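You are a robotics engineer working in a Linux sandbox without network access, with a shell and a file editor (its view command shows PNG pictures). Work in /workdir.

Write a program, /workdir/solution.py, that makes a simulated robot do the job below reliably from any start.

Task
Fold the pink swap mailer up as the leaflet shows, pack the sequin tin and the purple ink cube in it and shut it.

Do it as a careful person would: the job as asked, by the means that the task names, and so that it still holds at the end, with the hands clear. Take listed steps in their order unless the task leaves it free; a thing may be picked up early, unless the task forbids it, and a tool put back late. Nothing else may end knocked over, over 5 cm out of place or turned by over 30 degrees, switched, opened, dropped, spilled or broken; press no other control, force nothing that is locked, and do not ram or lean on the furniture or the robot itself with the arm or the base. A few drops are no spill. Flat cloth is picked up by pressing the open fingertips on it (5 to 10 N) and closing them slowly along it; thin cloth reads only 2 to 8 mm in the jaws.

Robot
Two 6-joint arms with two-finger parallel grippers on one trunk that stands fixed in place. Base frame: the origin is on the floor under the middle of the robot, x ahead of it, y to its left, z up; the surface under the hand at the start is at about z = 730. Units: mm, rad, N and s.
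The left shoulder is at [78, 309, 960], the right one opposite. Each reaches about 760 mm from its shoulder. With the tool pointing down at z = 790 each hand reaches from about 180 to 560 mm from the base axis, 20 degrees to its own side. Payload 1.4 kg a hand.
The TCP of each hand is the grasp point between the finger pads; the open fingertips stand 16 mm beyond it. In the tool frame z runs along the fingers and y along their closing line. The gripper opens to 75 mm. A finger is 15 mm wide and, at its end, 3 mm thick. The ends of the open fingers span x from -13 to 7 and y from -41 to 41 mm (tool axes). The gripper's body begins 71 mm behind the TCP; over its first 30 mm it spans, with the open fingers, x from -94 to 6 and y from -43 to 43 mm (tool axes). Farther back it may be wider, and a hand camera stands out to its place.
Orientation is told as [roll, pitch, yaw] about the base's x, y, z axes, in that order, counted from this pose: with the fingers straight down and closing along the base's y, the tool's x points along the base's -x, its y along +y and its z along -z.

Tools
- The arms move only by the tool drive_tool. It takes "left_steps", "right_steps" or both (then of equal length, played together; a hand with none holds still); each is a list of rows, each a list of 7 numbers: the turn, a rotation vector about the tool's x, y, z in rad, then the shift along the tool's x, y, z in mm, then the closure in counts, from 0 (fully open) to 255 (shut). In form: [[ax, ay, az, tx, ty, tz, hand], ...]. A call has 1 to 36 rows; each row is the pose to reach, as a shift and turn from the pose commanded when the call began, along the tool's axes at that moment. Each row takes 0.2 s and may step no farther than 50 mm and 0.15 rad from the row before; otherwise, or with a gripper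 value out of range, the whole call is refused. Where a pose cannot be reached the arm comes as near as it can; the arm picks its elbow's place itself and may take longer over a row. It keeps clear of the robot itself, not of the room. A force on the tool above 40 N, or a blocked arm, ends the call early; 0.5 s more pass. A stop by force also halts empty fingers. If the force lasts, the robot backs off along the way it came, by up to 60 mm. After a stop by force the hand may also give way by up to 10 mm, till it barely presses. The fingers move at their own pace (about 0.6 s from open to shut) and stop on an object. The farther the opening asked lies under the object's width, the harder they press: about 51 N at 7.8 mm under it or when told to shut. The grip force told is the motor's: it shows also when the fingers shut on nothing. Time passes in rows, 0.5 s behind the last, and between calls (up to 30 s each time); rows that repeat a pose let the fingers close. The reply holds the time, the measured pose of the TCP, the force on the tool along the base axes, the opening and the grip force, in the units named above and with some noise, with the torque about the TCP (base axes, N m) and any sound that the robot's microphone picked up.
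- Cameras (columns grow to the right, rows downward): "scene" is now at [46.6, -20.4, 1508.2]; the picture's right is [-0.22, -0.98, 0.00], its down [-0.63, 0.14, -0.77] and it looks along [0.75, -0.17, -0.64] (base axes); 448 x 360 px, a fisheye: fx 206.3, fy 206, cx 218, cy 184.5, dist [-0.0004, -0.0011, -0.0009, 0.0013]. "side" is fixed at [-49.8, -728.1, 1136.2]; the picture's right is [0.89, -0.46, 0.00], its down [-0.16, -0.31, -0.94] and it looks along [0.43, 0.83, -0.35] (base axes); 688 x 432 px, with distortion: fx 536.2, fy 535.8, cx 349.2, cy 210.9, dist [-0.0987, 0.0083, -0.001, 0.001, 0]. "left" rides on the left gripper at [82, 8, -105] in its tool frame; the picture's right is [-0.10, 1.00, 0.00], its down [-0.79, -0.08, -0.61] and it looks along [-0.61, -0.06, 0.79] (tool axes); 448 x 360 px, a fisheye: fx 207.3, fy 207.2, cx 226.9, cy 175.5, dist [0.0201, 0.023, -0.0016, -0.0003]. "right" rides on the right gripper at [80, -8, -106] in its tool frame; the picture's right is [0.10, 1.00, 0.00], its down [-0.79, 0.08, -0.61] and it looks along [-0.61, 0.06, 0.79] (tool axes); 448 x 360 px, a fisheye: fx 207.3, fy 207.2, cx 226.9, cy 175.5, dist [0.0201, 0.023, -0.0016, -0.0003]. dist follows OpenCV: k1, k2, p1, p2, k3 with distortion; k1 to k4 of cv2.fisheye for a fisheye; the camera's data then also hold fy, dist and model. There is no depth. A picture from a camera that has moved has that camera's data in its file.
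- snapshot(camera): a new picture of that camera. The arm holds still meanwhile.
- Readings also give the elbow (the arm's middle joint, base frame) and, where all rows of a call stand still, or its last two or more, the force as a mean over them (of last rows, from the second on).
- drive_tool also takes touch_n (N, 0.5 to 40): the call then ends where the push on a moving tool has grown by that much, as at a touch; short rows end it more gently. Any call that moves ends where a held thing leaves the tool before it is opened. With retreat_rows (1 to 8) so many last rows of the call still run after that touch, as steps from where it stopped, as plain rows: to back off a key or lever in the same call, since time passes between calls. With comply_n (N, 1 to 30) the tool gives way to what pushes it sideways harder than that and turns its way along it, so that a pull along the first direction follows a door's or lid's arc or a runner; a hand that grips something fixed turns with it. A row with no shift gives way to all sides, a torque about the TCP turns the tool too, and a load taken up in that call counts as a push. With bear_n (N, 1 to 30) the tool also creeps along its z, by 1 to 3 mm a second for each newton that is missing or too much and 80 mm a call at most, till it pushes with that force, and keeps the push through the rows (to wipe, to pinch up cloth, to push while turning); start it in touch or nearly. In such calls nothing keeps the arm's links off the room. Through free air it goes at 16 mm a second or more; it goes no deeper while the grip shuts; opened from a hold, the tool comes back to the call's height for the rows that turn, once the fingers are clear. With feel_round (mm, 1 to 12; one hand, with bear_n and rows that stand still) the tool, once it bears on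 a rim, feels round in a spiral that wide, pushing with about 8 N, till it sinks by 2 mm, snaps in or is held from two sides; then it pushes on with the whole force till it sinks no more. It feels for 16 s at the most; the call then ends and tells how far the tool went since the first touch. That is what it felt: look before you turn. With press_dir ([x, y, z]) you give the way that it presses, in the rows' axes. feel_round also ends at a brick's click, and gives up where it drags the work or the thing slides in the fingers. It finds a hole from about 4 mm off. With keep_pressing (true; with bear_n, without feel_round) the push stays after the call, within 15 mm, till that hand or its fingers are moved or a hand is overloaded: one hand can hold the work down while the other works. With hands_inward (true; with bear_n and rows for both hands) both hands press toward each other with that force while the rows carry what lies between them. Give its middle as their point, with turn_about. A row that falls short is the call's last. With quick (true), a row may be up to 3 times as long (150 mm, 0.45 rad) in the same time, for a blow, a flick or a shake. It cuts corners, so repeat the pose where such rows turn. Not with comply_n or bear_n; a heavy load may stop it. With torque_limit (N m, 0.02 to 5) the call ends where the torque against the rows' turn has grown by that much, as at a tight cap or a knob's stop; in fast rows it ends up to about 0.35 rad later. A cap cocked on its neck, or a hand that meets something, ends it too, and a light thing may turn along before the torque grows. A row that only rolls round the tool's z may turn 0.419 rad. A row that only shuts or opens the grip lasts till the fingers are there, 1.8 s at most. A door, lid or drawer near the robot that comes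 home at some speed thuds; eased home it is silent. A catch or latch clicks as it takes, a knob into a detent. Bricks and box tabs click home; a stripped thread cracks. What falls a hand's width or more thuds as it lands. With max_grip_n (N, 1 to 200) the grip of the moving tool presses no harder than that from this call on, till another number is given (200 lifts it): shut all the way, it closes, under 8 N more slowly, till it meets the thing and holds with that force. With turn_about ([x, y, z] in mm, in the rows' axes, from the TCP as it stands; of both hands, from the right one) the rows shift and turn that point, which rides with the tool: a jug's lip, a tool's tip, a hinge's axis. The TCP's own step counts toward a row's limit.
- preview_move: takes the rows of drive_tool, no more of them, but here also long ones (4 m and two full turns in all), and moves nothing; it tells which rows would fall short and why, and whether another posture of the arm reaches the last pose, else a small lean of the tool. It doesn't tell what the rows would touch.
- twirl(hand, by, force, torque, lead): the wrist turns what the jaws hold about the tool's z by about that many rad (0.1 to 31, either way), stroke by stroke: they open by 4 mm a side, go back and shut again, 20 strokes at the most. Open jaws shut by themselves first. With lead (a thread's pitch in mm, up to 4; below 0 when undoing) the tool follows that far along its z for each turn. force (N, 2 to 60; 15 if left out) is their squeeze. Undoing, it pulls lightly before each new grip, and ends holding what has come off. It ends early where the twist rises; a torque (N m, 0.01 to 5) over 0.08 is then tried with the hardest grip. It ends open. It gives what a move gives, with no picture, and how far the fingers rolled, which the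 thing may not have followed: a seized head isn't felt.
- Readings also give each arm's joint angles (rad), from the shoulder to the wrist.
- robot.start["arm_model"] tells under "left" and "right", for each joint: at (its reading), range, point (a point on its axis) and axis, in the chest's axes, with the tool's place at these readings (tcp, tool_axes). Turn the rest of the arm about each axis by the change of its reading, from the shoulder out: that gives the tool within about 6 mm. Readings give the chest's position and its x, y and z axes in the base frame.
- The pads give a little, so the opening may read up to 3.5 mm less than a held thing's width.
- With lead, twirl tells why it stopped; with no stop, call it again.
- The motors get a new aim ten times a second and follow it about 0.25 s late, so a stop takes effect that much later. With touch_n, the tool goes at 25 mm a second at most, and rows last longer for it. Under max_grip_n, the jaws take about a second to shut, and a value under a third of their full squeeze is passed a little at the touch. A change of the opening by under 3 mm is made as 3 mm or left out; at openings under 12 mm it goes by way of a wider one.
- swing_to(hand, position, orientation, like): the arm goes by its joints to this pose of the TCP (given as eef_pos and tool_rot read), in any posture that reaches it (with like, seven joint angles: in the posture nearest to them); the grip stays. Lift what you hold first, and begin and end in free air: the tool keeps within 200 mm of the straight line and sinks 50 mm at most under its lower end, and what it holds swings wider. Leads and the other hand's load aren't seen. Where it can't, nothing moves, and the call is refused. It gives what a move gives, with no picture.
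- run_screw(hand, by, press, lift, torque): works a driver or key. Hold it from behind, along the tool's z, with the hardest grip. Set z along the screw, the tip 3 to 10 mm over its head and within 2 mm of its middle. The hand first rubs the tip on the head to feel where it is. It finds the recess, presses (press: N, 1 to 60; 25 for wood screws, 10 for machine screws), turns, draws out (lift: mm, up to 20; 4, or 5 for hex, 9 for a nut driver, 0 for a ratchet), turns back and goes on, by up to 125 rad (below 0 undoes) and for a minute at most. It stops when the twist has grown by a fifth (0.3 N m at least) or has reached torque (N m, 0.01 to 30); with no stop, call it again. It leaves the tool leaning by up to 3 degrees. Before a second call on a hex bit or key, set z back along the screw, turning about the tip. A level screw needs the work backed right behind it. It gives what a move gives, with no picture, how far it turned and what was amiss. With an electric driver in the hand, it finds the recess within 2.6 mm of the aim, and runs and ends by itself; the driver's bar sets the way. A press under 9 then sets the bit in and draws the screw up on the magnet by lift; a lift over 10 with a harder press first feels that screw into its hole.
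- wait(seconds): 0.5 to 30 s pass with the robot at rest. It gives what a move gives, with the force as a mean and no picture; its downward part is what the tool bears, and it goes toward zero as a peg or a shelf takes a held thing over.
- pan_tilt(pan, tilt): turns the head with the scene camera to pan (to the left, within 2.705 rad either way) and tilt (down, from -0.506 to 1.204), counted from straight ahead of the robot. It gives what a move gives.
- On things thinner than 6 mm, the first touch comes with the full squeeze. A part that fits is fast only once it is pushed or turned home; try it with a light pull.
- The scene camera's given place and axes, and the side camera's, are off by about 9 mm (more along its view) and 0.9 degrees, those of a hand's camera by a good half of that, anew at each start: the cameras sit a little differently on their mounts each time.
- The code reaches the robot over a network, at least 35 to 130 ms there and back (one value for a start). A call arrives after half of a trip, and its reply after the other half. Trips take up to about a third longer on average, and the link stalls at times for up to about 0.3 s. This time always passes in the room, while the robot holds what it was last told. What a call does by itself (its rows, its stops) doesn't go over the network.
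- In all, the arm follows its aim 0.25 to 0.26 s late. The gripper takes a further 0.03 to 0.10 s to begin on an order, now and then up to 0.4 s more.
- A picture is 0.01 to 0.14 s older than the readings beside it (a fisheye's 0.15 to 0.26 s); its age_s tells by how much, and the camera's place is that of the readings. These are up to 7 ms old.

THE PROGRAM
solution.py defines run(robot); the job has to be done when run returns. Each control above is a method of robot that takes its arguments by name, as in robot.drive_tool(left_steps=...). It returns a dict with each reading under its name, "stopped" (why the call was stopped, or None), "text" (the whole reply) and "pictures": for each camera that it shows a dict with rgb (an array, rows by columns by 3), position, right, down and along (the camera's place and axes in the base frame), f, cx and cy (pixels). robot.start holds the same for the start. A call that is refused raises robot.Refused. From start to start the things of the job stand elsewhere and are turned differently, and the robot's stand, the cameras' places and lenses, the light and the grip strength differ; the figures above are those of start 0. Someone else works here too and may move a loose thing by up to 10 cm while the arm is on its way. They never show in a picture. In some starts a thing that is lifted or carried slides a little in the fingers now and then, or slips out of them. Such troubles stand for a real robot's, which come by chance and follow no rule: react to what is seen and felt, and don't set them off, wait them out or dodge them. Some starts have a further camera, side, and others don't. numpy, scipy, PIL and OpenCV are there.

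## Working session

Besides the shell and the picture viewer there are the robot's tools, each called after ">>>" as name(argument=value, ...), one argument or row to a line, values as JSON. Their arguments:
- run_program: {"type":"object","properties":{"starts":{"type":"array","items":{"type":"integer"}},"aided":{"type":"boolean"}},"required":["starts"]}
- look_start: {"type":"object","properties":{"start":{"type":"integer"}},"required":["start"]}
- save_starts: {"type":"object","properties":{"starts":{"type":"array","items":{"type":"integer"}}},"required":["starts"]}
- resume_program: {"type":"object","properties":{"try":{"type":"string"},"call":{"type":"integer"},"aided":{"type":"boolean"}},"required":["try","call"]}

Start 0 reads:
t: 0.0
left_eef_pos: [279.0, 442.9, 978.6]
left_tool_rot: [0.012, 0.0, 0.0]
left_force: [0.6, -0.2, 1.2]
left_wrist_torque: [0.01, -0.02, 0.0]
left_finger_gap: 74.9
left_grip_force: 0.1
left_joint angles: [-0.492, 0.098, 0.0, 1.728, 1.311, 1.581, -0.49]
left_elbow: [99.9, 322.1, 1222.9]
right_eef_pos: [364.1, -205.9, 941.3]
right_tool_rot: [0.005, 0.003, -0.002]
right_force: [-0.1, 0.1, -0.1]
right_wrist_torque: [0.0, -0.02, -0.02]
right_finger_gap: 74.9
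right_grip_force: 0.1
right_joint angles: [0.262, 0.349, 0.0, 1.567, 1.225, 1.566, 0.262]
right_elbow: [165.9, -271.0, 1207.9]
chest position: [-0.1, -0.0, 960.0]
chest axes: [[1.0, -0.0002, 0.0], [0.0002, 1.0, 0.0], [0.0, 0.0, 1.0]]
head pan, tilt: [-0.216, 0.698]
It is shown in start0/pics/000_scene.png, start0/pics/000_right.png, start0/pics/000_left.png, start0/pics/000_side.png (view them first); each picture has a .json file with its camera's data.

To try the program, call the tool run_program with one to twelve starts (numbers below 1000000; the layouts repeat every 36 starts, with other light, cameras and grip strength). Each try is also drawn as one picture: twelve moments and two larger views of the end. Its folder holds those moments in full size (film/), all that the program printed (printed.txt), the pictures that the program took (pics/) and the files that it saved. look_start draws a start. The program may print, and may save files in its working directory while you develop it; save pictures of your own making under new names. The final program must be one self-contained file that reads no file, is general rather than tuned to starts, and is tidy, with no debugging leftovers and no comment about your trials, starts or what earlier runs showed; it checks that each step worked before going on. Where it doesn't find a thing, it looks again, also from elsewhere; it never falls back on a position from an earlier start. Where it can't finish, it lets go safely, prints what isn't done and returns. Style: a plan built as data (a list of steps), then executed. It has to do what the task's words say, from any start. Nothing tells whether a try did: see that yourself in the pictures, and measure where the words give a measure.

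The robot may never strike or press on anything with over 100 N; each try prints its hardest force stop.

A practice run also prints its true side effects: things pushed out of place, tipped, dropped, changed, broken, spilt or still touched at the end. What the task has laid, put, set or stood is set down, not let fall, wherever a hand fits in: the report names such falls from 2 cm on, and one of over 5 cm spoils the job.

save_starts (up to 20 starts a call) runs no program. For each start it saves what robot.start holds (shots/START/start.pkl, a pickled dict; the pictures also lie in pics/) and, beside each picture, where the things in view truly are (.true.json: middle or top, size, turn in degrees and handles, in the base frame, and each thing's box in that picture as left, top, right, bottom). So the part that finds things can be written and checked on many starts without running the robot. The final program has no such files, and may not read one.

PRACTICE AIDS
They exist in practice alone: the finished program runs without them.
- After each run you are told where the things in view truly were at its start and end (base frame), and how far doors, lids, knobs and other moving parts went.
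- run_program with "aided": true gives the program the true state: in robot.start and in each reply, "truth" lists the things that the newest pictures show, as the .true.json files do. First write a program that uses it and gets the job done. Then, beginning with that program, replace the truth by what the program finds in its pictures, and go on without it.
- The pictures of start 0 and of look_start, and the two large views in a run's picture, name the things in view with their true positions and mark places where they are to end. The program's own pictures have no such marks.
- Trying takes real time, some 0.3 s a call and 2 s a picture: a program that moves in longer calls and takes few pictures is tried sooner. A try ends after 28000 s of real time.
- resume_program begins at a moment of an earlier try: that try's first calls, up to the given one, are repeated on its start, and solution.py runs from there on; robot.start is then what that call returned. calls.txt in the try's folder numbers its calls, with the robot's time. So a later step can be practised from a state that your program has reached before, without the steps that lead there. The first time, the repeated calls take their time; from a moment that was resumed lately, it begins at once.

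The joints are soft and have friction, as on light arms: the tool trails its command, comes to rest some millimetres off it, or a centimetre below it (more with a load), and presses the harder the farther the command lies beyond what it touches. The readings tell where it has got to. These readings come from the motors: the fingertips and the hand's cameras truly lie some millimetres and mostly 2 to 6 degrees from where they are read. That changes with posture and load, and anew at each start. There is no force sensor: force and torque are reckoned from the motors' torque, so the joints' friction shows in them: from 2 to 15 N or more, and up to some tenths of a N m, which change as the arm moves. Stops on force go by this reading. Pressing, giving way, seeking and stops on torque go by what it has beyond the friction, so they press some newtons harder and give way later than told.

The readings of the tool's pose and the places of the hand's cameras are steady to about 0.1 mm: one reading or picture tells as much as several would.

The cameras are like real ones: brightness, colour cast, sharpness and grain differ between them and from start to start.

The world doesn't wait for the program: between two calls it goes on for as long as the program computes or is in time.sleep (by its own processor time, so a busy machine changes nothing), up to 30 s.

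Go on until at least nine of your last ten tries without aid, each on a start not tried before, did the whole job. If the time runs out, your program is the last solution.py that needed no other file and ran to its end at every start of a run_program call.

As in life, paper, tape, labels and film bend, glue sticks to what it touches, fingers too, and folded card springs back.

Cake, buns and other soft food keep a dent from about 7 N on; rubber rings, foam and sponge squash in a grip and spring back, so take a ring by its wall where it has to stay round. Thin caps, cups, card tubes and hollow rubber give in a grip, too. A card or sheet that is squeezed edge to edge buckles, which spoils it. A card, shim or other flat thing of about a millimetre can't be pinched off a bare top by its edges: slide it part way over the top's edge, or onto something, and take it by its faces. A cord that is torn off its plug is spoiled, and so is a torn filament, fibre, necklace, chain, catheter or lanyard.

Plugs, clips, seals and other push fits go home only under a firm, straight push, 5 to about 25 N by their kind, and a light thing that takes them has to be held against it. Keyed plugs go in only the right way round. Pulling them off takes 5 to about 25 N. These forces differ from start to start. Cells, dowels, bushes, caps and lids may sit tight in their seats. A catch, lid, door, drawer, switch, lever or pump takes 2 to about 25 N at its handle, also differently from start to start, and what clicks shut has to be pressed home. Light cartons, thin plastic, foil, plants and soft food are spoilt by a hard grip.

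```bash
cd /workdir; ls -laR . | head -50; cat start0/pics/*.json; nproc; python3 --version
```

```text
.:
total 16
drwxr-xr-x  4 agent agent 4096 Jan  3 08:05 .
drwxr-xr-x 22 root  root  4096 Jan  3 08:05 ..
drwxr-xr-x  2 agent agent 4096 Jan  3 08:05 pics
drwxr-xr-x  3 agent agent 4096 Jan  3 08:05 start0

./pics:
total 8
drwxr-xr-x 2 agent agent 4096 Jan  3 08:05 .
drwxr-xr-x 4 agent agent 4096 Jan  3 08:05 ..

./start0:
total 12
drwxr-xr-x 3 agent agent 4096 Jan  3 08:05 .
drwxr-xr-x 4 agent agent 4096 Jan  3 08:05 ..
drwxr-xr-x 2 agent agent 4096 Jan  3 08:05 pics

./start0/pics:
total 1196
drwxr-xr-x 2 agent agent   4096 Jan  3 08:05 .
drwxr-xr-x 3 agent agent   4096 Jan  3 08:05 ..
-rw-r--r-- 1 agent agent    273 Jan  1  1970 000_left.json
-rw-r--r-- 1 agent agent 245865 Jan  1  1970 000_left.png
-rw-r--r-- 1 agent agent    272 Jan  1  1970 000_right.json
-rw-r--r-- 1 agent agent 268493 Jan  1  1970 000_right.png
-rw-r--r-- 1 agent agent    272 Jan  1  1970 000_scene.json
-rw-r--r-- 1 agent agent 241455 Jan  1  1970 000_scene.png
-rw-r--r-- 1 agent agent    273 Jan  1  1970 000_side.json
-rw-r--r-- 1 agent agent 434988 Jan  1  1970 000_side.png
{"position": [198.0, 449.5, 1084.9], "right": [0.0961, 0.9953, 0.0122], "down": [0.7871, -0.0834, 0.6112], "along": [0.6094, -0.0491, -0.7914], "f": 207.3, "cx": 226.9, "cy": 175.5, "fy": 207.2, "dist": [0.0201, 0.023, -0.0016, -0.0003], "model": "fisheye", "age_s": 0.187}{"position": [282.8, -214.1, 1049.7], "right": [-0.0974, 0.9952, 0.006], "down": [0.7884, 0.0736, 0.6107], "along": [0.6073, 0.0642, -0.7919], "f": 207.3, "cx": 226.9, "cy": 175.5, "fy": 207.2, "dist": [0.0201, 0.023, -0.0016, -0.0003], "model": "fisheye", "age_s": 0.153}{"position": [46.6, -20.4, 1508.2], "right": [-0.2153, -0.9766, 0.0], "down": [-0.6272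, 0.1383, -0.7665], "along": [0.7485, -0.165, -0.6423], "f": 206.3, "cx": 218.0, "cy": 184.5, "fy": 206.0, "dist": [-0.0004, -0.0011, -0.0009, 0.0013], "model": "fisheye", "age_s": 0.25}{"position": [-49.8, -728.1, 1136.2], "right": [0.8863, -0.463, 0.0], "down": [-0.1629, -0.3118, -0.9361], "along": [0.4334, 0.8297, -0.3517], "f": 536.2, "cx": 349.2, "cy": 210.9, "fy": 535.8, "dist": [-0.0987, 0.0083, -0.001, 0.001, 0], "model": "radial", "age_s": 0.047}2
Python 3.13.15
```

View /workdir/start0/pics/000_scene.png

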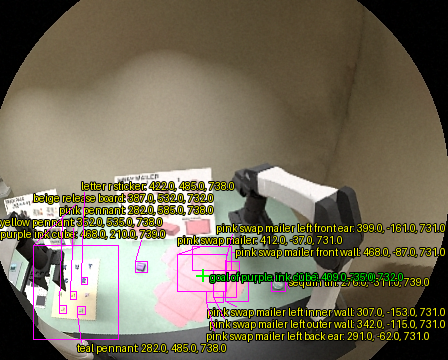

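View /workdir/start0/pics/000_right.png

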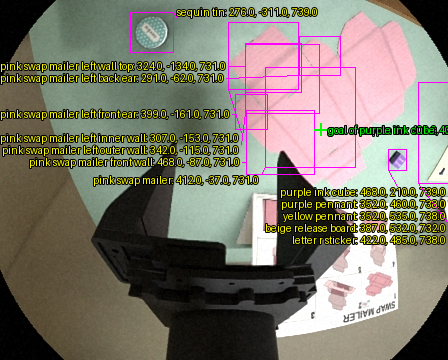

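View /workdir/start0/pics/000_left.png

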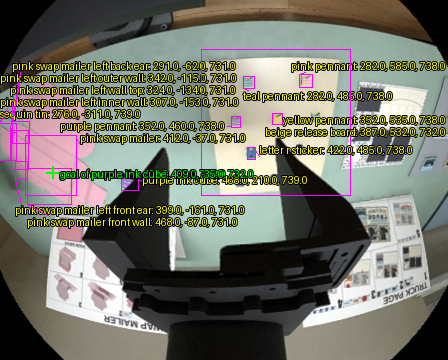

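View /workdir/start0/pics/000_side.png

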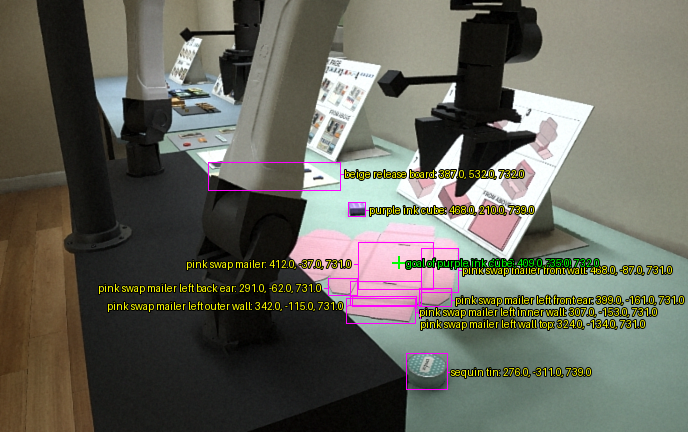

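>>> save_starts(
  starts=[0,1,2,3,4,5,6,7,8,9,10,11,12,13,14,15,16,17,18,19],
)

```text
shots/0: start.pkl, pics/000_scene.true.json, pics/000_right.true.json, pics/000_left.true.json, pics/000_side.true.json
shots/1: start.pkl, pics/000_scene.true.json, pics/000_right.true.json, pics/000_left.true.json, pics/000_side.true.json
shots/2: start.pkl, pics/000_scene.true.json, pics/000_right.true.json, pics/000_left.true.json, pics/000_side.true.json
shots/3: start.pkl, pics/000_scene.true.json, pics/000_right.true.json, pics/000_left.true.json, pics/000_side.true.json
shots/4: start.pkl, pics/000_scene.true.json, pics/000_right.true.json, pics/000_left.true.json, pics/000_side.true.json
shots/5: start.pkl, pics/000_scene.true.json, pics/000_right.true.json, pics/000_left.true.json, pics/000_side.true.json
shots/6: start.pkl, pics/000_scene.true.json, pics/000_right.true.json, pics/000_left.true.json, pics/000_side.true.json
shots/7: start.pkl, pics/000_scene.true.json, pics/000_right.true.json, pics/000_left.true.json, pics/000_side.true.json
shots/8: start.pkl, pics/000_scene.true.json, pics/000_right.true.json, pics/000_left.true.json, pics/000_side.true.json
shots/9: start.pkl, pics/000_scene.true.json, pics/000_right.true.json, pics/000_left.true.json, pics/000_side.true.json
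shots/10: start.pkl, pics/000_scene.true.json, pics/000_right.true.json, pics/000_left.true.json, pics/000_side.true.json
shots/11: start.pkl, pics/000_scene.true.json, pics/000_right.true.json, pics/000_left.true.json, pics/000_side.true.json
shots/12: start.pkl, pics/000_scene.true.json, pics/000_right.true.json, pics/000_left.true.json, pics/000_side.true.json
shots/13: start.pkl, pics/000_scene.true.json, pics/000_right.true.json, pics/000_left.true.json, pics/000_side.true.json
shots/14: start.pkl, pics/000_scene.true.json, pics/000_right.true.json, pics/000_left.true.json, pics/000_side.true.json
shots/15: start.pkl, pics/000_scene.true.json, pics/000_right.true.json, pics/000_left.true.json, pics/000_side.true.json
shots/16: start.pkl, pics/000_scene.true.json, pics/000_right.true.json, pics/000_left.true.json, pics/000_side.true.json
shots/17: start.pkl, pics/000_scene.true.json, pics/000_right.true.json, pics/000_left.true.json, pics/000_side.true.json
shots/18: start.pkl, pics/000_scene.true.json, pics/000_right.true.json, pics/000_left.true.json, pics/000_side.true.json
shots/19: start.pkl, pics/000_scene.true.json, pics/000_right.true.json, pics/000_left.true.json, pics/000_side.true.json
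```

>>> save_starts(
  starts=[20,21,22,23,24,25,26,27,28,29,30,31,32,33,34,35],
)

```text
shots/20: start.pkl, pics/000_scene.true.json, pics/000_right.true.json, pics/000_left.true.json, pics/000_side.true.json
shots/21: start.pkl, pics/000_scene.true.json, pics/000_right.true.json, pics/000_left.true.json, pics/000_side.true.json
shots/22: start.pkl, pics/000_scene.true.json, pics/000_right.true.json, pics/000_left.true.json, pics/000_side.true.json
shots/23: start.pkl, pics/000_scene.true.json, pics/000_right.true.json, pics/000_left.true.json, pics/000_side.true.json
shots/24: start.pkl, pics/000_scene.true.json, pics/000_right.true.json, pics/000_left.true.json, pics/000_side.true.json
shots/25: start.pkl, pics/000_scene.true.json, pics/000_right.true.json, pics/000_left.true.json, pics/000_side.true.json
shots/26: start.pkl, pics/000_scene.true.json, pics/000_right.true.json, pics/000_left.true.json, pics/000_side.true.json
shots/27: start.pkl, pics/000_scene.true.json, pics/000_right.true.json, pics/000_left.true.json, pics/000_side.true.json
shots/28: start.pkl, pics/000_scene.true.json, pics/000_right.true.json, pics/000_left.true.json, pics/000_side.true.json
shots/29: start.pkl, pics/000_scene.true.json, pics/000_right.true.json, pics/000_left.true.json, pics/000_side.true.json
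shots/30: start.pkl, pics/000_scene.true.json, pics/000_right.true.json, pics/000_left.true.json, pics/000_side.true.json
shots/31: start.pkl, pics/000_scene.true.json, pics/000_right.true.json, pics/000_left.true.json, pics/000_side.true.json
shots/32: start.pkl, pics/000_scene.true.json, pics/000_right.true.json, pics/000_left.true.json, pics/000_side.true.json
shots/33: start.pkl, pics/000_scene.true.json, pics/000_right.true.json, pics/000_left.true.json, pics/000_side.true.json
shots/34: start.pkl, pics/000_scene.true.json, pics/000_right.true.json, pics/000_left.true.json, pics/000_side.true.json
shots/35: start.pkl, pics/000_scene.true.json, pics/000_right.true.json, pics/000_left.true.json, pics/000_side.true.json
```

```bash
cd /workdir; ls shots/0 shots/0/pics; cat shots/0/pics/000_scene.true.json; echo; python3 -c "
import pickle
d=pickle.load(open('shots/0/start.pkl','rb'))
for k,v in d.items():
    if k=='pictures':
        for c,p in v.items(): print(c,{a:(b if a!='rgb' else b.shape) for a,b in p.items()})
    else: print(k,v)
"; pip list 2>/dev/null
```

```text
shots/0:
pics
start.pkl

shots/0/pics:
000_left.json
000_left.png
000_left.true.json
000_right.json
000_right.png
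000_right.true.json
000_scene.json
000_scene.png
000_scene.true.json
000_side.json
000_side.png
000_side.true.json
{"time_s": 0.0, "things": [{"name": "pink swap mailer", "centre": [412.0, -37.0, 731.0], "size": [161.0, 102.0, 2.0], "yaw": 48.0, "tilt": 0, "foot_top_z": [730.0, 732.0], "box": [177, 254, 226, 291]}, {"name": "sequin tin", "centre": [276.0, -311.0, 739.0], "size": [48.0, 48.0, 18.0], "yaw": 41.0, "tilt": 0, "foot_top_z": [730.0, 748.0], "box": [271, 277, 285, 291]}, {"name": "pink swap mailer inside", "top": [409.0, -35.0, 732.0], "size": [122.0, 76.0], "yaw": 48.0}, {"name": "purple ink cube", "centre": [468.0, 210.0, 739.0], "size": [33.0, 33.0, 19.0], "yaw": -111.0, "tilt": 0, "foot_top_z": [730.0, 749.0], "box": [135, 261, 147, 272]}, {"name": "pink swap mailer left front ear", "centre": [399.0, -161.0, 731.0], "handles": [[385.0, -171.0, 731.0]], "moves": "turns", "axis": [-0.74, 0.67, 0.0], "pivot": [415.0, -146.0, 731.0], "now": -0.0, "shut_open": [90.0, 0.0], "box": [225, 261, 239, 274]}, {"name": "pink swap mailer left inner wall", "centre": [307.0, -153.0, 731.0], "handles": [[296.0, -165.0, 731.0]], "moves": "turns", "axis": [-0.74, 0.67, 0.0], "pivot": [322.0, -136.0, 731.0], "now": -0.0, "shut_open": [90.0, 0.0], "box": [225, 276, 248, 301]}, {"name": "pink swap mailer left wall top", "centre": [324.0, -134.0, 731.0], "moves": "turns", "axis": [-0.74, 0.67, 0.0], "pivot": [326.0, -133.0, 731.0], "now": -0.0, "shut_open": [90.0, 0.0]}, {"name": "pink swap mailer left outer wall", "centre": [342.0, -115.0, 731.0], "moves": "turns", "axis": [-0.74, 0.67, 0.0], "pivot": [358.0, -97.0, 731.0], "now": -0.0, "shut_open": [90.0, 0.0], "box": [213, 270, 236, 297]}, {"name": "teal pennant", "centre": [282.0, 485.0, 738.0], "size": [16.0, 18.0, 6.0], "yaw":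 -90.0, "tilt": 0, "foot_top_z": [735.0, 741.0], "box": [77, 306, 85, 314]}, {"name": "purple pennant", "centre": [352.0, 460.0, 738.0], "size": [16.0, 18.0, 6.0], "yaw": -90.0, "tilt": 0, "foot_top_z": [735.0, 741.0]}, {"name": "pink swap mailer front wall", "centre": [468.0, -87.0, 731.0], "moves": "turns", "axis": [-0.67, -0.74, 0.0], "pivot": [450.0, -72.0, 731.0], "now": 0.0, "shut_open": [90.0, 0.0], "box": [192, 246, 231, 270]}, {"name": "pink swap mailer left back ear", "centre": [291.0, -62.0, 731.0], "handles": [[282.0, -77.0, 731.0]], "moves": "turns", "axis": [-0.74, 0.67, 0.0], "pivot": [304.0, -45.0, 731.0], "now": 0.0, "shut_open": [90.0, 0.0], "box": [206, 291, 223, 302]}, {"name": "yellow pennant", "centre": [352.0, 535.0, 738.0], "size": [16.0, 18.0, 6.0], "yaw": -90.0, "tilt": 0, "foot_top_z": [735.0, 741.0], "box": [70, 291, 76, 299]}, {"name": "pink pennant", "centre": [282.0, 585.0, 738.0], "size": [16.0, 18.0, 6.0], "yaw": -90.0, "tilt": 0, "foot_top_z": [735.0, 741.0], "box": [59, 305, 66, 313]}, {"name": "beige release board", "centre": [387.0, 532.0, 732.0], "size": [235.0, 290.0, 5.0], "yaw": -90.0, "tilt": 0, "foot_top_z": [730.0, 735.0], "box": [33, 245, 118, 339]}, {"name": "letter r sticker", "centre": [422.0, 485.0, 738.0], "size": [17.0, 24.0, 6.0], "yaw": -90.0, "tilt": 0, "foot_top_z": [735.0, 741.0], "box": [81, 277, 87, 284]}]}
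stopped None
text t: 0.0
left_eef_pos: [279.0, 442.9, 978.6]
left_tool_rot: [0.012, 0.0, 0.0]
left_force: [0.6, -0.2, 1.2]
left_wrist_torque: [0.01, -0.02, 0.0]
left_finger_gap: 74.9
left_grip_force: 0.1
left_joint angles: [-0.492, 0.098, 0.0, 1.728, 1.311, 1.581, -0.49]
left_elbow: [99.9, 322.1, 1222.9]
right_eef_pos: [364.1, -205.9, 941.3]
right_tool_rot: [0.005, 0.003, -0.002]
right_force: [-0.1, 0.1, -0.1]
right_wrist_torque: [0.0, -0.02, -0.02]
right_finger_gap: 74.9
right_grip_force: 0.1
right_joint angles: [0.262, 0.349, 0.0, 1.567, 1.225, 1.566, 0.262]
right_elbow: [165.9, -271.0, 1207.9]
chest position: [-0.1, -0.0, 960.0]
chest axes: [[1.0, -0.0002, 0.0], [0.0002, 1.0, 0.0], [0.0, 0.0, 1.0]]
head pan, tilt: [-0.216, 0.698]
t 0.0
left_eef_pos [279.0, 442.9, 978.6]
left_tool_rot [0.012, 0.0, 0.0]
left_force [0.6, -0.2, 1.2]
left_wrist_torque [0.01, -0.02, 0.0]
left_finger_gap 74.9
left_grip_force 0.1
left_joint angles [-0.492, 0.098, 0.0, 1.728, 1.311, 1.581, -0.49]
left_elbow [99.9, 322.1, 1222.9]
right_eef_pos [364.1, -205.9, 941.3]
right_tool_rot [0.005, 0.003, -0.002]
right_force [-0.1, 0.1, -0.1]
right_wrist_torque [0.0, -0.02, -0.02]
right_finger_gap 74.9
right_grip_force 0.1
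right_joint angles [0.262, 0.349, 0.0, 1.567, 1.225, 1.566, 0.262]
right_elbow [165.9, -271.0, 1207.9]
chest position [-0.1, -0.0, 960.0]
chest axes [[1.0, -0.0002, 0.0], [0.0002, 1.0, 0.0], [0.0, 0.0, 1.0]]
head pan, tilt [-0.216, 0.698]
scene {'position': array([  46.6,  -20.4, 1508.2]), 'right': array([-0.2153, -0.9766,  0.    ]), 'down': array([-0.6272,  0.1383, -0.7665]), 'along': array([ 0.7485, -0.165 , -0.6423]), 'f': 206.3, 'cx': 218.0, 'cy': 184.5, 'fy': 206.0, 'dist': array([-0.0004, -0.0011, -0.0009,  0.0013]), 'model': 'fisheye', 'age_s': 0.25, 'rgb': (360, 448, 3)}
right {'position': array([ 282.8, -214.1, 1049.7]), 'right': array([-0.0974,  0.9952,  0.006 ]), 'down': array([0.7884, 0.0736, 0.6107]), 'along': array([ 0.6073,  0.0642, -0.7919]), 'f': 207.3, 'cx': 226.9, 'cy': 175.5, 'fy': 207.2, 'dist': array([ 0.0201,  0.023 , -0.0016, -0.0003]), 'model': 'fisheye', 'age_s': 0.153, 'rgb': (360, 448, 3)}
left {'position': array([ 198. ,  449.5, 1084.9]), 'right': array([0.0961, 0.9953, 0.0122]), 'down': array([ 0.7871, -0.0834,  0.6112]), 'along': array([ 0.6094, -0.0491, -0.7914]), 'f': 207.3, 'cx': 226.9, 'cy': 175.5, 'fy': 207.2, 'dist': array([ 0.0201,  0.023 , -0.0016, -0.0003]), 'model': 'fisheye', 'age_s': 0.187, 'rgb': (360, 448, 3)}
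side {'position': array([ -49.8, -728.1, 1136.2]), 'right': array([ 0.8863, -0.463 ,  0.    ]), 'down': array([-0.1629, -0.3118, -0.9361]), 'along': array([ 0.4334,  0.8297, -0.3517]), 'f': 536.2, 'cx': 349.2, 'cy': 210.9, 'fy': 535.8, 'dist': array([-0.0987,  0.0083, -0.001 ,  0.001 ,  0.    ]), 'model': 'radial', 'age_s': 0.047, 'rgb': (432, 688, 3)}
arm_model {'left': {'at': [-0.49131, 0.09809, 0.0, 1.72735, 1.31127, 1.58179, -0.49096], 'range': [[-2.58309, 3.01942], [-1.53589, 2.05949], [0.0, 0.0], [0.03491, 3.05433], [-1.53589, 1.53589], [0.03491, 3.10669], [-2.05949, 2.05949]], 'point': [[60.0, 300.0, -40.9], [77.6, 309.4, 0.0], [77.6, 309.4, 0.0], [100.4, 321.6, 262.7], [322.8, 440.6, 259.1], [357.9, 459.4, 185.3], [323.1, 441.2, 149.8]], 'axis': [[0.0, 0.0, -1.0], [-0.4718, 0.8817, 0.0], [0.0, 0.0, 0.0], [-0.4718, 0.8817, 0.0], [-0.4718, 0.8817, 0.0], [0.8817, 0.4718, 0.0049], [0.0008, -0.012, 0.9999]], 'slides': [False, False, False, False, False, False, False], 'tcp': [279.0, 442.8, 18.8], 'tool_axes': [[-1.0, -0.0004, 0.0008], [-0.0004, 0.9999, 0.012], [-0.0008, 0.012, -0.9999]]}, 'right': {'at': [0.26162, 0.34889, 0.0, 1.56818, 1.22592, 1.56469, 0.2625], 'range': [[-2.58309, 3.01942], [-1.53589, 2.05949], [0.0, 0.0], [0.03491, 3.05433], [-1.53589, 1.53589], [0.03491, 3.10669], [-2.05949, 2.05949]], 'point': [[60.0, -300.0, -40.9], [79.3, -294.8, 0.0], [79.3, -294.8, 0.0], [166.5, -271.5, 248.1], [408.8, -206.6, 221.4], [446.8, -196.4, 147.4], [408.6, -206.4, 112.1]], 'axis': [[0.0, 0.0, 1.0], [-0.2586, 0.966, 0.0], [0.0, 0.0, 0.0], [-0.2586, 0.966, 0.0], [-0.2586, 0.966, 0.0], [-0.966, -0.2586, 0.0013], [-0.0028, 0.0055, -1.0]], 'slides': [False, False, False, False, False, False, False], 'tcp': [364.2, -205.7, -18.8], 'tool_axes': [[-1.0, 0.0008, 0.0029], [0.0008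, 1.0, 0.0055], [-0.0028, 0.0055, -1.0]]}}
```

```bash
cd /workdir; python3 -c "
import json,glob,pickle
for s in range(36):
    T={}
    for f in glob.glob(f'shots/{s}/pics/*.true.json'):
        for t in json.load(open(f))['things']: T[t['name']]=t
    d=pickle.load(open(f'shots/{s}/start.pkl','rb'))
    m=T.get('pink swap mailer')
    print(s,'side' in d['pictures'], m and (m['centre'],m['size'],m['yaw']), [(T[n]['centre'],T[n]['size'],T[n]['yaw']) for n in ('sequin tin','purple ink cube') if n in T], d['left_eef_pos'], d['right_eef_pos'])
    if s<3: print('   ',sorted(T))
"; python3 -c "
import cv2,scipy,numpy;print(cv2.__version__,scipy.__version__,numpy.__version__)
import matplotlib"; python3 -c "import mujoco"; which gcc g++
```

```text
0 True ([412.0, -37.0, 731.0], [161.0, 102.0, 2.0], 48.0) [([276.0, -311.0, 739.0], [48.0, 48.0, 18.0], 41.0), ([468.0, 210.0, 739.0], [33.0, 33.0, 19.0], -111.0)] [279.0, 442.9, 978.6] [364.1, -205.9, 941.3]
    ['beige release board', 'letter r sticker', 'pink pennant', 'pink swap mailer', 'pink swap mailer front wall', 'pink swap mailer inside', 'pink swap mailer left back ear', 'pink swap mailer left front ear', 'pink swap mailer left inner wall', 'pink swap mailer left outer wall', 'pink swap mailer left wall top', 'purple ink cube', 'purple pennant', 'sequin tin', 'teal pennant', 'yellow pennant']
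1 True ([507.0, -92.0, 731.0], [161.0, 102.0, 2.0], -25.0) [([376.0, -281.0, 739.0], [48.0, 48.0, 18.0], -133.0), ([418.0, 294.0, 739.0], [33.0, 33.0, 19.0], -170.0)] [324.0, 76.2, 942.5] [356.5, -169.2, 942.0]
    ['pink swap mailer', 'pink swap mailer back wall', 'pink swap mailer front wall', 'pink swap mailer inside', 'pink swap mailer left back ear', 'pink swap mailer left front ear', 'pink swap mailer left inner wall', 'pink swap mailer left lid wing', 'pink swap mailer left outer wall', 'pink swap mailer left wall top', 'pink swap mailer lid', 'pink swap mailer right front ear', 'pink swap mailer right outer wall', 'pink swap mailer right wall top', 'purple ink cube', 'sequin tin']
2 True ([389.0, 27.0, 731.0], [161.0, 102.0, 2.0], -57.0) [([431.0, -280.0, 739.0], [48.0, 48.0, 18.0], 89.0), ([520.0, 297.0, 739.0], [33.0, 33.0, 19.0], 111.0)] [253.9, 472.1, 999.8] [321.6, -87.8, 941.8]
    ['pink pennant', 'pink swap mailer', 'pink swap mailer back wall', 'pink swap mailer front wall', 'pink swap mailer inside', 'pink swap mailer left front ear', 'pink swap mailer left outer wall', 'pink swap mailer right back ear', 'pink swap mailer right front ear', 'pink swap mailer right inner wall', 'pink swap mailer right outer wall', 'pink swap mailer right wall top', 'purple ink cube', 'purple pennant', 'sequin tin', 'teal pennant']
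3 True ([379.0, 140.0, 731.0], [161.0, 102.0, 2.0], 154.0) [([322.0, -252.0, 739.0], [48.0, 48.0, 18.0], 106.0), ([318.0, 309.0, 739.0], [33.0, 33.0, 19.0], -180.0)] [325.4, 223.8, 942.0] [272.3, -13.4, 941.3]
4 True ([432.0, -82.0, 731.0], [161.0, 102.0, 2.0], -164.0) [([594.0, -280.0, 739.0], [48.0, 48.0, 18.0], 173.0), ([531.0, 227.0, 739.0], [33.0, 33.0, 19.0], 149.0)] [353.1, 490.7, 942.6] [297.7, -559.2, 943.5]
5 True ([443.0, -74.0, 731.0], [161.0, 102.0, 2.0], 110.0) [([592.0, -319.0, 739.0], [48.0, 48.0, 18.0], -104.0), ([372.0, 326.0, 739.0], [33.0, 33.0, 19.0], 123.0)] [364.9, 150.7, 942.3] [306.7, -550.9, 944.0]
6 True ([353.0, 10.0, 731.0], [161.0, 102.0, 2.0], -96.0) [([315.0, -257.0, 739.0], [48.0, 48.0, 18.0], -69.0), ([566.0, 202.0, 739.0], [33.0, 33.0, 19.0], -54.0)] [331.7, 524.1, 942.5] [311.1, -119.8, 991.7]
7 True ([407.0, -99.0, 731.0], [161.0, 102.0, 2.0], -94.0) [([412.0, -331.0, 739.0], [48.0, 48.0, 18.0], -56.0), ([425.0, 238.0, 739.0], [33.0, 33.0, 19.0], -61.0)] [324.4, 82.8, 941.9] [330.0, -218.9, 996.6]
8 True ([347.0, 42.0, 731.0], [161.0, 102.0, 2.0], -96.0) [([397.0, -184.0, 739.0], [48.0, 48.0, 18.0], -117.0), ([545.0, 195.0, 739.0], [33.0, 33.0, 19.0], 31.0)] [332.8, 211.8, 977.9] [314.5, -112.7, 972.1]
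9 True ([413.0, -225.0, 731.0], [161.0, 102.0, 2.0], 50.0) [([302.0, -431.0, 739.0], [48.0, 48.0, 18.0], 18.0), ([421.0, 53.0, 739.0], [33.0, 33.0, 19.0], 38.0)] [269.6, -40.3, 943.5] [309.8, -425.5, 971.8]
10 True ([479.0, 41.0, 731.0], [161.0, 102.0, 2.0], -123.0) [([473.0, -222.0, 739.0], [48.0, 48.0, 18.0], 29.0), ([463.0, 285.0, 739.0], [33.0, 33.0, 19.0], 143.0)] [248.9, 477.8, 1004.0] [344.0, -503.3, 942.4]
11 True ([296.0, -14.0, 731.0], [161.0, 102.0, 2.0], -94.0) [([311.0, -447.0, 739.0], [48.0, 48.0, 18.0], -111.0), ([434.0, 153.0, 739.0], [33.0, 33.0, 19.0], -171.0)] [368.0, 467.4, 943.5] [328.7, -218.5, 1001.4]
12 True ([358.0, 24.0, 731.0], [161.0, 102.0, 2.0], 166.0) [([263.0, -312.0, 739.0], [48.0, 48.0, 18.0], -10.0), ([332.0, 199.0, 739.0], [33.0, 33.0, 19.0], 107.0)] [296.9, 152.1, 983.4] [309.1, -126.7, 996.0]
13 True ([463.0, 81.0, 731.0], [161.0, 102.0, 2.0], -170.0) [([418.0, -357.0, 739.0], [48.0, 48.0, 18.0], -76.0), ([461.0, 333.0, 739.0], [33.0, 33.0, 19.0], -72.0)] [245.7, 481.4, 1015.7] [318.4, -98.2, 941.9]
14 True ([483.0, -137.0, 731.0], [161.0, 102.0, 2.0], 16.0) [([368.0, -401.0, 739.0], [48.0, 48.0, 18.0], 159.0), ([448.0, 166.0, 739.0], [33.0, 33.0, 19.0], 169.0)] [298.9, 403.3, 965.4] [281.8, -275.3, 966.2]
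15 True ([472.0, -73.0, 731.0], [161.0, 102.0, 2.0], -46.0) [([572.0, -296.0, 739.0], [48.0, 48.0, 18.0], -13.0), ([463.0, 195.0, 739.0], [33.0, 33.0, 19.0], 49.0)] [354.7, 489.4, 942.9] [238.6, -487.6, 983.9]
16 True ([358.0, 77.0, 731.0], [161.0, 102.0, 2.0], -49.0) [([513.0, -121.0, 739.0], [48.0, 48.0, 18.0], 116.0), ([470.0, 389.0, 739.0], [33.0, 33.0, 19.0], -17.0)] [266.8, 583.0, 943.2] [294.0, -410.2, 994.6]
17 True ([419.0, -7.0, 731.0], [161.0, 102.0, 2.0], 128.0) [([319.0, -336.0, 739.0], [48.0, 48.0, 18.0], -77.0), ([452.0, 266.0, 739.0], [33.0, 33.0, 19.0], -152.0)] [365.7, 140.3, 940.4] [343.0, -193.0, 941.5]
18 True ([376.0, 54.0, 731.0], [161.0, 102.0, 2.0], -42.0) [([362.0, -210.0, 739.0], [48.0, 48.0, 18.0], -15.0), ([563.0, 340.0, 739.0], [33.0, 33.0, 19.0], 92.0)] [237.2, 489.3, 1010.3] [258.8, -86.5, 1011.9]
19 True ([464.0, 28.0, 731.0], [161.0, 102.0, 2.0], -105.0) [([441.0, -297.0, 739.0], [48.0, 48.0, 18.0], 81.0), ([373.0, 219.0, 739.0], [33.0, 33.0, 19.0], -129.0)] [367.9, 142.8, 944.3] [315.2, -109.0, 992.3]
20 True ([384.0, -64.0, 731.0], [161.0, 102.0, 2.0], 5.0) [([437.0, -279.0, 739.0], [48.0, 48.0, 18.0], -120.0), ([452.0, 303.0, 739.0], [33.0, 33.0, 19.0], 77.0)] [320.5, 97.0, 942.0] [336.0, -206.1, 941.8]
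21 True ([360.0, -2.0, 731.0], [161.0, 102.0, 2.0], -112.0) [([254.0, -206.0, 739.0], [48.0, 48.0, 18.0], 147.0), ([271.0, 240.0, 739.0], [33.0, 33.0, 19.0], -63.0)] [300.4, 146.5, 1004.6] [368.5, -141.0, 941.6]
22 True ([404.0, 33.0, 731.0], [161.0, 102.0, 2.0], 125.0) [([404.0, -267.0, 739.0], [48.0, 48.0, 18.0], -118.0), ([458.0, 327.0, 739.0], [33.0, 33.0, 19.0], -39.0)] [308.0, 125.7, 970.9] [273.8, -447.2, 1013.7]
23 True ([477.0, -35.0, 731.0], [161.0, 102.0, 2.0], -21.0) [([533.0, -250.0, 739.0], [48.0, 48.0, 18.0], 145.0), ([419.0, 236.0, 739.0], [33.0, 33.0, 19.0], 174.0)] [268.9, 452.1, 1000.8] [254.9, -474.6, 986.1]
24 True ([556.0, -187.0, 731.0], [161.0, 102.0, 2.0], 51.0) [([635.0, -370.0, 739.0], [48.0, 48.0, 18.0], 170.0), ([453.0, 155.0, 739.0], [33.0, 33.0, 19.0], 139.0)] [271.5, 25.5, 966.1] [256.6, -591.8, 942.9]
25 True ([363.0, 35.0, 731.0], [161.0, 102.0, 2.0], -172.0) [([439.0, -299.0, 739.0], [48.0, 48.0, 18.0], 161.0), ([401.0, 377.0, 739.0], [33.0, 33.0, 19.0], 115.0)] [298.6, 149.4, 999.4] [322.9, -85.3, 942.4]
26 True ([462.0, -137.0, 731.0], [161.0, 102.0, 2.0], -116.0) [([380.0, -430.0, 739.0], [48.0, 48.0, 18.0], 127.0), ([427.0, 117.0, 739.0], [33.0, 33.0, 19.0], 5.0)] [385.0, 429.8, 942.4] [199.3, -519.0, 969.2]
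27 True ([518.0, -6.0, 731.0], [161.0, 102.0, 2.0], 136.0) [([459.0, -359.0, 739.0], [48.0, 48.0, 18.0], -91.0), ([519.0, 186.0, 739.0], [33.0, 33.0, 19.0], -39.0)] [274.7, 448.7, 963.5] [249.6, -479.1, 991.6]
28 True ([439.0, 38.0, 731.0], [161.0, 102.0, 2.0], 100.0) [([486.0, -278.0, 739.0], [48.0, 48.0, 18.0], -21.0), ([502.0, 332.0, 739.0], [33.0, 33.0, 19.0], 163.0)] [308.1, 127.4, 985.6] [316.5, -107.2, 942.1]
29 True ([465.0, -80.0, 731.0], [161.0, 102.0, 2.0], -84.0) [([578.0, -253.0, 739.0], [48.0, 48.0, 18.0], 176.0), ([473.0, 266.0, 739.0], [33.0, 33.0, 19.0], 49.0)] [367.0, 145.7, 942.1] [244.6, -479.9, 988.7]
30 True ([407.0, 107.0, 731.0], [161.0, 102.0, 2.0], 179.0) [([422.0, -187.0, 739.0], [48.0, 48.0, 18.0], -19.0), ([591.0, 332.0, 739.0], [33.0, 33.0, 19.0], -96.0)] [225.0, 499.0, 998.2] [289.4, -419.1, 981.3]
31 True ([434.0, -27.0, 731.0], [161.0, 102.0, 2.0], -83.0) [([434.0, -237.0, 739.0], [48.0, 48.0, 18.0], 179.0), ([526.0, 233.0, 739.0], [33.0, 33.0, 19.0], -145.0)] [269.0, 455.2, 993.1] [254.2, -470.0, 962.8]
32 True ([444.0, -66.0, 731.0], [161.0, 102.0, 2.0], -74.0) [([469.0, -313.0, 739.0], [48.0, 48.0, 18.0], 29.0), ([486.0, 201.0, 739.0], [33.0, 33.0, 19.0], 80.0)] [354.9, 487.5, 943.8] [238.2, -487.9, 1001.3]
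33 True ([441.0, 79.0, 731.0], [161.0, 102.0, 2.0], -64.0) [([379.0, -125.0, 739.0], [48.0, 48.0, 18.0], 172.0), ([391.0, 367.0, 739.0], [33.0, 33.0, 19.0], 115.0)] [299.4, 254.7, 940.4] [293.9, -414.8, 980.7]
34 True ([487.0, -36.0, 731.0], [161.0, 102.0, 2.0], -65.0) [([611.0, -303.0, 739.0], [48.0, 48.0, 18.0], 61.0), ([337.0, 223.0, 739.0], [33.0, 33.0, 19.0], 175.0)] [319.6, 101.7, 941.9] [310.1, -122.7, 976.6]
35 True ([433.0, 102.0, 731.0], [161.0, 102.0, 2.0], -23.0) [([421.0, -61.0, 739.0], [48.0, 48.0, 18.0], 158.0), ([417.0, 389.0, 739.0], [33.0, 33.0, 19.0], -35.0)] [306.8, 245.5, 1017.5] [379.8, -439.2, 939.8]
4.12.0 1.16.1 2.3.5Traceback (most recent call last):
  File "<string>", line 3, in <module>
    import matplotlib
ModuleNotFoundError: No module named 'matplotlib'
which: no gcc in (/usr/local/sbin:/usr/local/bin:/usr/sbin:/usr/bin:/sbin:/bin)
which: no g++ in (/usr/local/sbin:/usr/local/bin:/usr/sbin:/usr/bin:/sbin:/bin)
```

```bash
cd /workdir; python3 -c "
import cv2,numpy as np
im=cv2.imread('shots/0/pics/000_side.png')
cv2.imwrite('/tmp/a.png',cv2.resize(im,None,fx=2,fy=2,interpolation=cv2.INTER_CUBIC))
im=cv2.imread('shots/0/pics/000_right.png')
cv2.imwrite('/tmp/b.png',cv2.resize(im[::-1,::-1],None,fx=3,fy=3,interpolation=cv2.INTER_CUBIC))
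"
```

```text
(no output)
```

View /tmp/a.png

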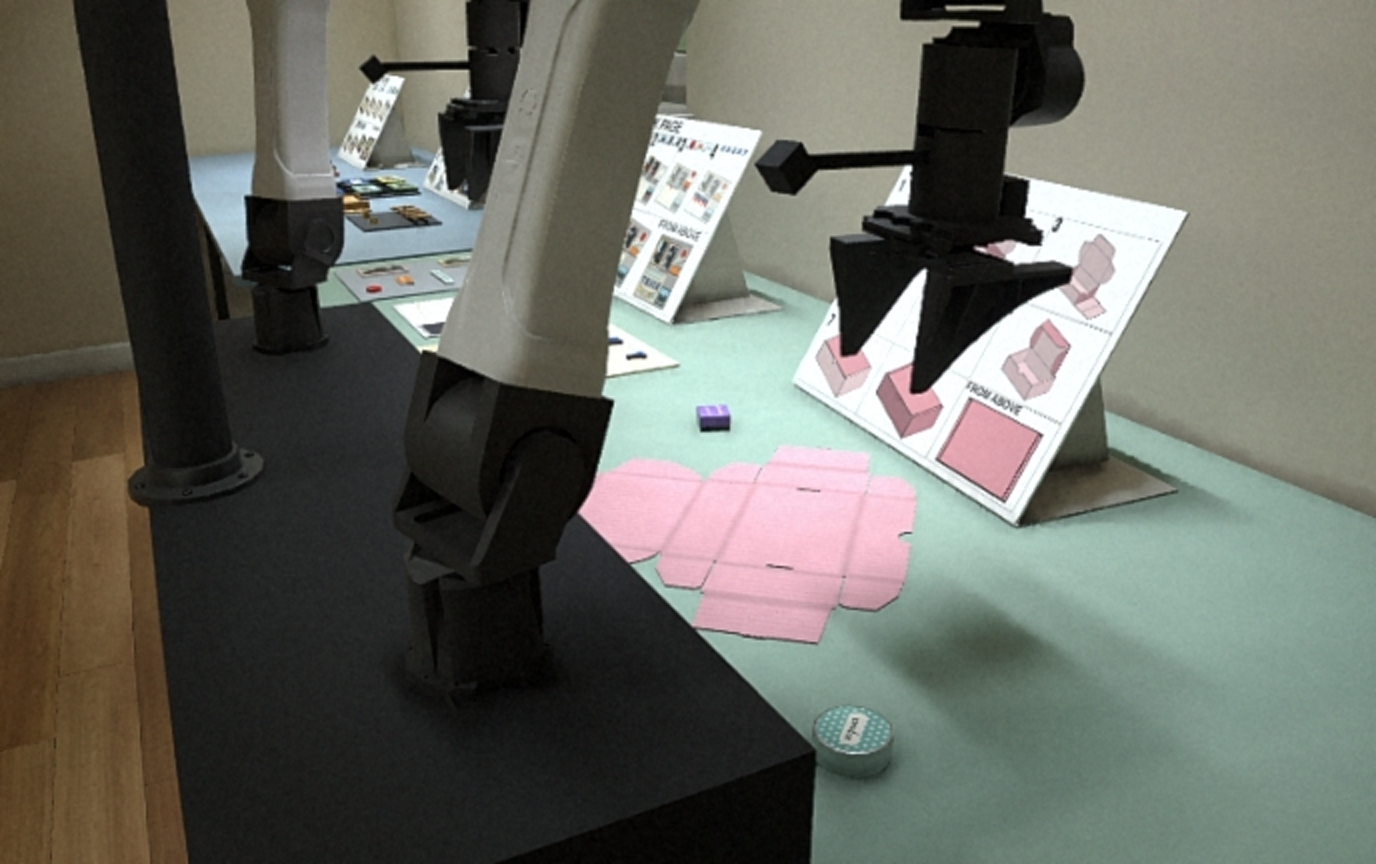

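View /tmp/b.png

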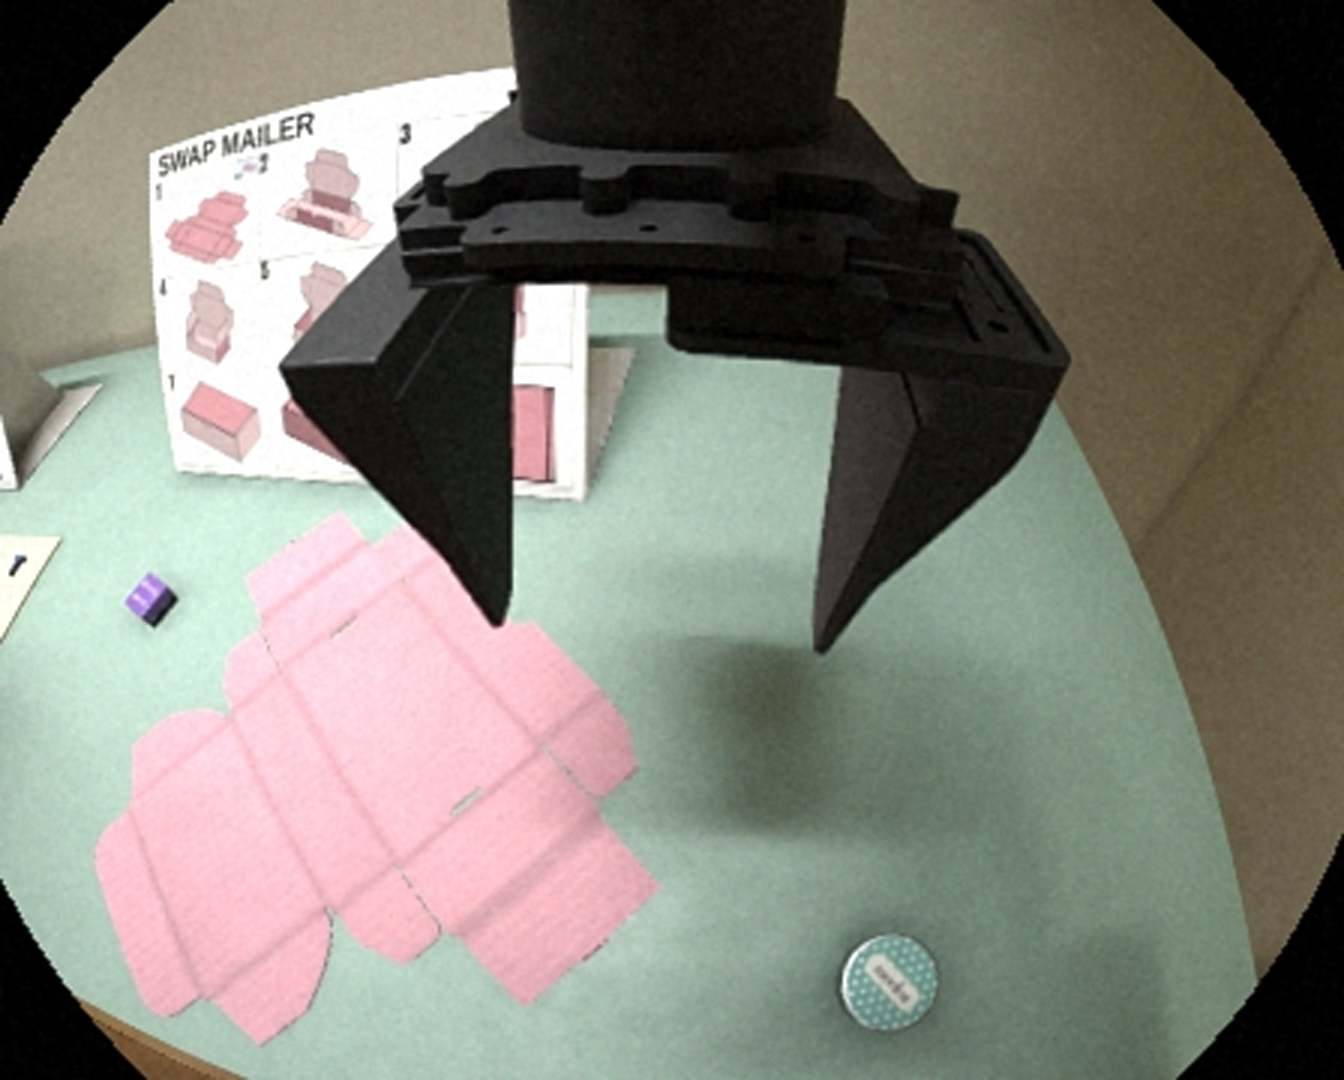

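```bash
cd /workdir; python3 -c "
import cv2,numpy as np
for k in range(2):
    ims=[cv2.imread(f'shots/{s}/pics/000_scene.png')[140:] for s in range(k*18,k*18+18)]
    for i,im in enumerate(ims): cv2.putText(im,str(i+k*18),(5,20),0,0.7,(0,255,255),2)
    cv2.imwrite(f'/tmp/m{k}.png',np.vstack([np.hstack(ims[i*3:i*3+3]) for i in range(6)]))
"
python3 -c "
import json,glob,pickle,numpy as np,collections
A=collections.defaultdict(list)
names=collections.Counter()
for s in range(36):
    T={}
    for f in glob.glob(f'shots/{s}/pics/*.true.json'):
        for t in json.load(open(f))['things']: T[t['name']]=t
    m=T.get('pink swap mailer')
    a=np.radians(m['yaw']);R=np.array([[np.cos(a),-np.sin(a),0],[np.sin(a),np.cos(a),0],[0,0,1]]);c=np.array(m['centre'])
    for n,t in T.items():
        names[n]+=1
        if 'pivot' in t and 'mailer' in n:
            A[n].append(np.r_[R.T@(t['centre']-c),R.T@(t['pivot']-c),R.T@t['axis'],t['now'],t['shut_open'], R.T@(t['handles'][0]-c) if 'handles' in t else [0,0,0]])
        if 'inside' in n: A[n].append(np.r_[R.T@(t['top']-c),t['size']])
np.set_printoptions(precision=1,suppress=True,linewidth=200)
for n in sorted(A): print(n[17:].ljust(18),len(A[n]),np.mean(A[n],0), np.std(A[n],0).max().round(1))
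print(names)
"
```

```text
back wall          20 [-0.1 75.1  0.   0.  50.9  0.   1.   0.   0.   0.  90.   0.   0.   0.   0. ] 0.6
front wall         20 [  0.2 -74.8   0.    0.1 -51.1   0.   -1.   -0.    0.    0.   90.    0.    0.    0.    0. ] 0.5
inside             36 [  0.1   3.9   1.  122.   76. ] 0.5
left back ear      20 [-100.3   73.2    0.   -78.4   75.4    0.     0.     1.     0.     0.    90.     0.  -117.4   69.3    0. ] 0.8
left front ear     15 [-100.3  -73.3    0.   -78.4  -75.5    0.     0.     1.     0.     0.    90.     0.  -117.6  -69.5    0. ] 0.7
left inner wall    16 [-157.     0.1    0.  -133.6    0.1    0.     0.     1.     0.     0.    90.     0.  -172.9    0.1    0. ] 1.0
left lid wing      16 [ -90.   150.7    0.   -72.5  148.     0.     0.     1.     0.     0.    90.     0.  -104.6  161.7    0. ] 0.9
left outer wall    20 [-104.9   -0.1    0.   -80.7   -0.1    0.     0.     1.     0.     0.    90.     0.     0.     0.     0. ] 0.8
left wall top      15 [-131.3    0.1    0.  -128.8   -0.1    0.     0.     1.     0.     0.    90.     0.     0.     0.     0. ] 0.8
lid                16 [ -0.3 148.8   0.   -0.1  99.    0.    1.    0.    0.    0.   90.    0.    0.    0.    0. ] 0.8
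right back ear     20 [100.1  73.5   0.   78.4  75.5   0.    0.   -1.    0.    0.   90.    0.  117.4  69.7   0. ] 0.7
right front ear    22 [100.4 -73.4   0.   78.6 -75.4   0.    0.   -1.    0.    0.   90.    0.  117.5 -69.5   0. ] 0.7
right inner wall   19 [156.9   0.1   0.  133.8   0.1   0.    0.   -1.    0.    0.   90.    0.  173.1   0.2   0. ] 0.8
right lid wing     15 [ 89.5 151.    0.   72.1 148.1   0.    0.   -1.    0.    0.   90.    0.  104.1 161.9   0. ] 0.8
right outer wall   21 [105.    0.1   0.   81.    0.    0.    0.   -1.    0.    0.   90.    0.    0.    0.    0. ] 0.6
right wall top     21 [131.4   0.1   0.  128.9   0.    0.    0.   -1.    0.    0.   90.    0.    0.    0.    0. ] 0.7
tuck flap          16 [ -0.3 219.5   0.   -0.5 198.5   0.    1.    0.    0.    0.   90.    0.   -0.6 232.6   0. ] 1.1
Counter({'pink swap mailer': 36, 'sequin tin': 36, 'pink swap mailer inside': 36, 'purple ink cube': 36, 'pink swap mailer right front ear': 22, 'pink swap mailer right outer wall': 21, 'pink swap mailer right wall top': 21, 'pink swap mailer left outer wall': 20, 'pink swap mailer front wall': 20, 'pink swap mailer left back ear': 20, 'pink swap mailer back wall': 20, 'pink swap mailer right back ear': 20, 'pink swap mailer right inner wall': 19, 'teal pennant': 17, 'purple pennant': 17, 'pink swap mailer left inner wall': 16, 'pink pennant': 16, 'pink swap mailer left lid wing': 16, 'pink swap mailer lid': 16, 'pink swap mailer tuck flap': 16, 'pink swap mailer left front ear': 15, 'pink swap mailer left wall top': 15, 'yellow pennant': 15, 'pink swap mailer right lid wing': 15, 'beige release board': 14, 'letter r sticker': 14, 'letter c sticker': 11, 'letter t sticker': 9, 'letter u sticker': 8, 'layout page': 4})
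```

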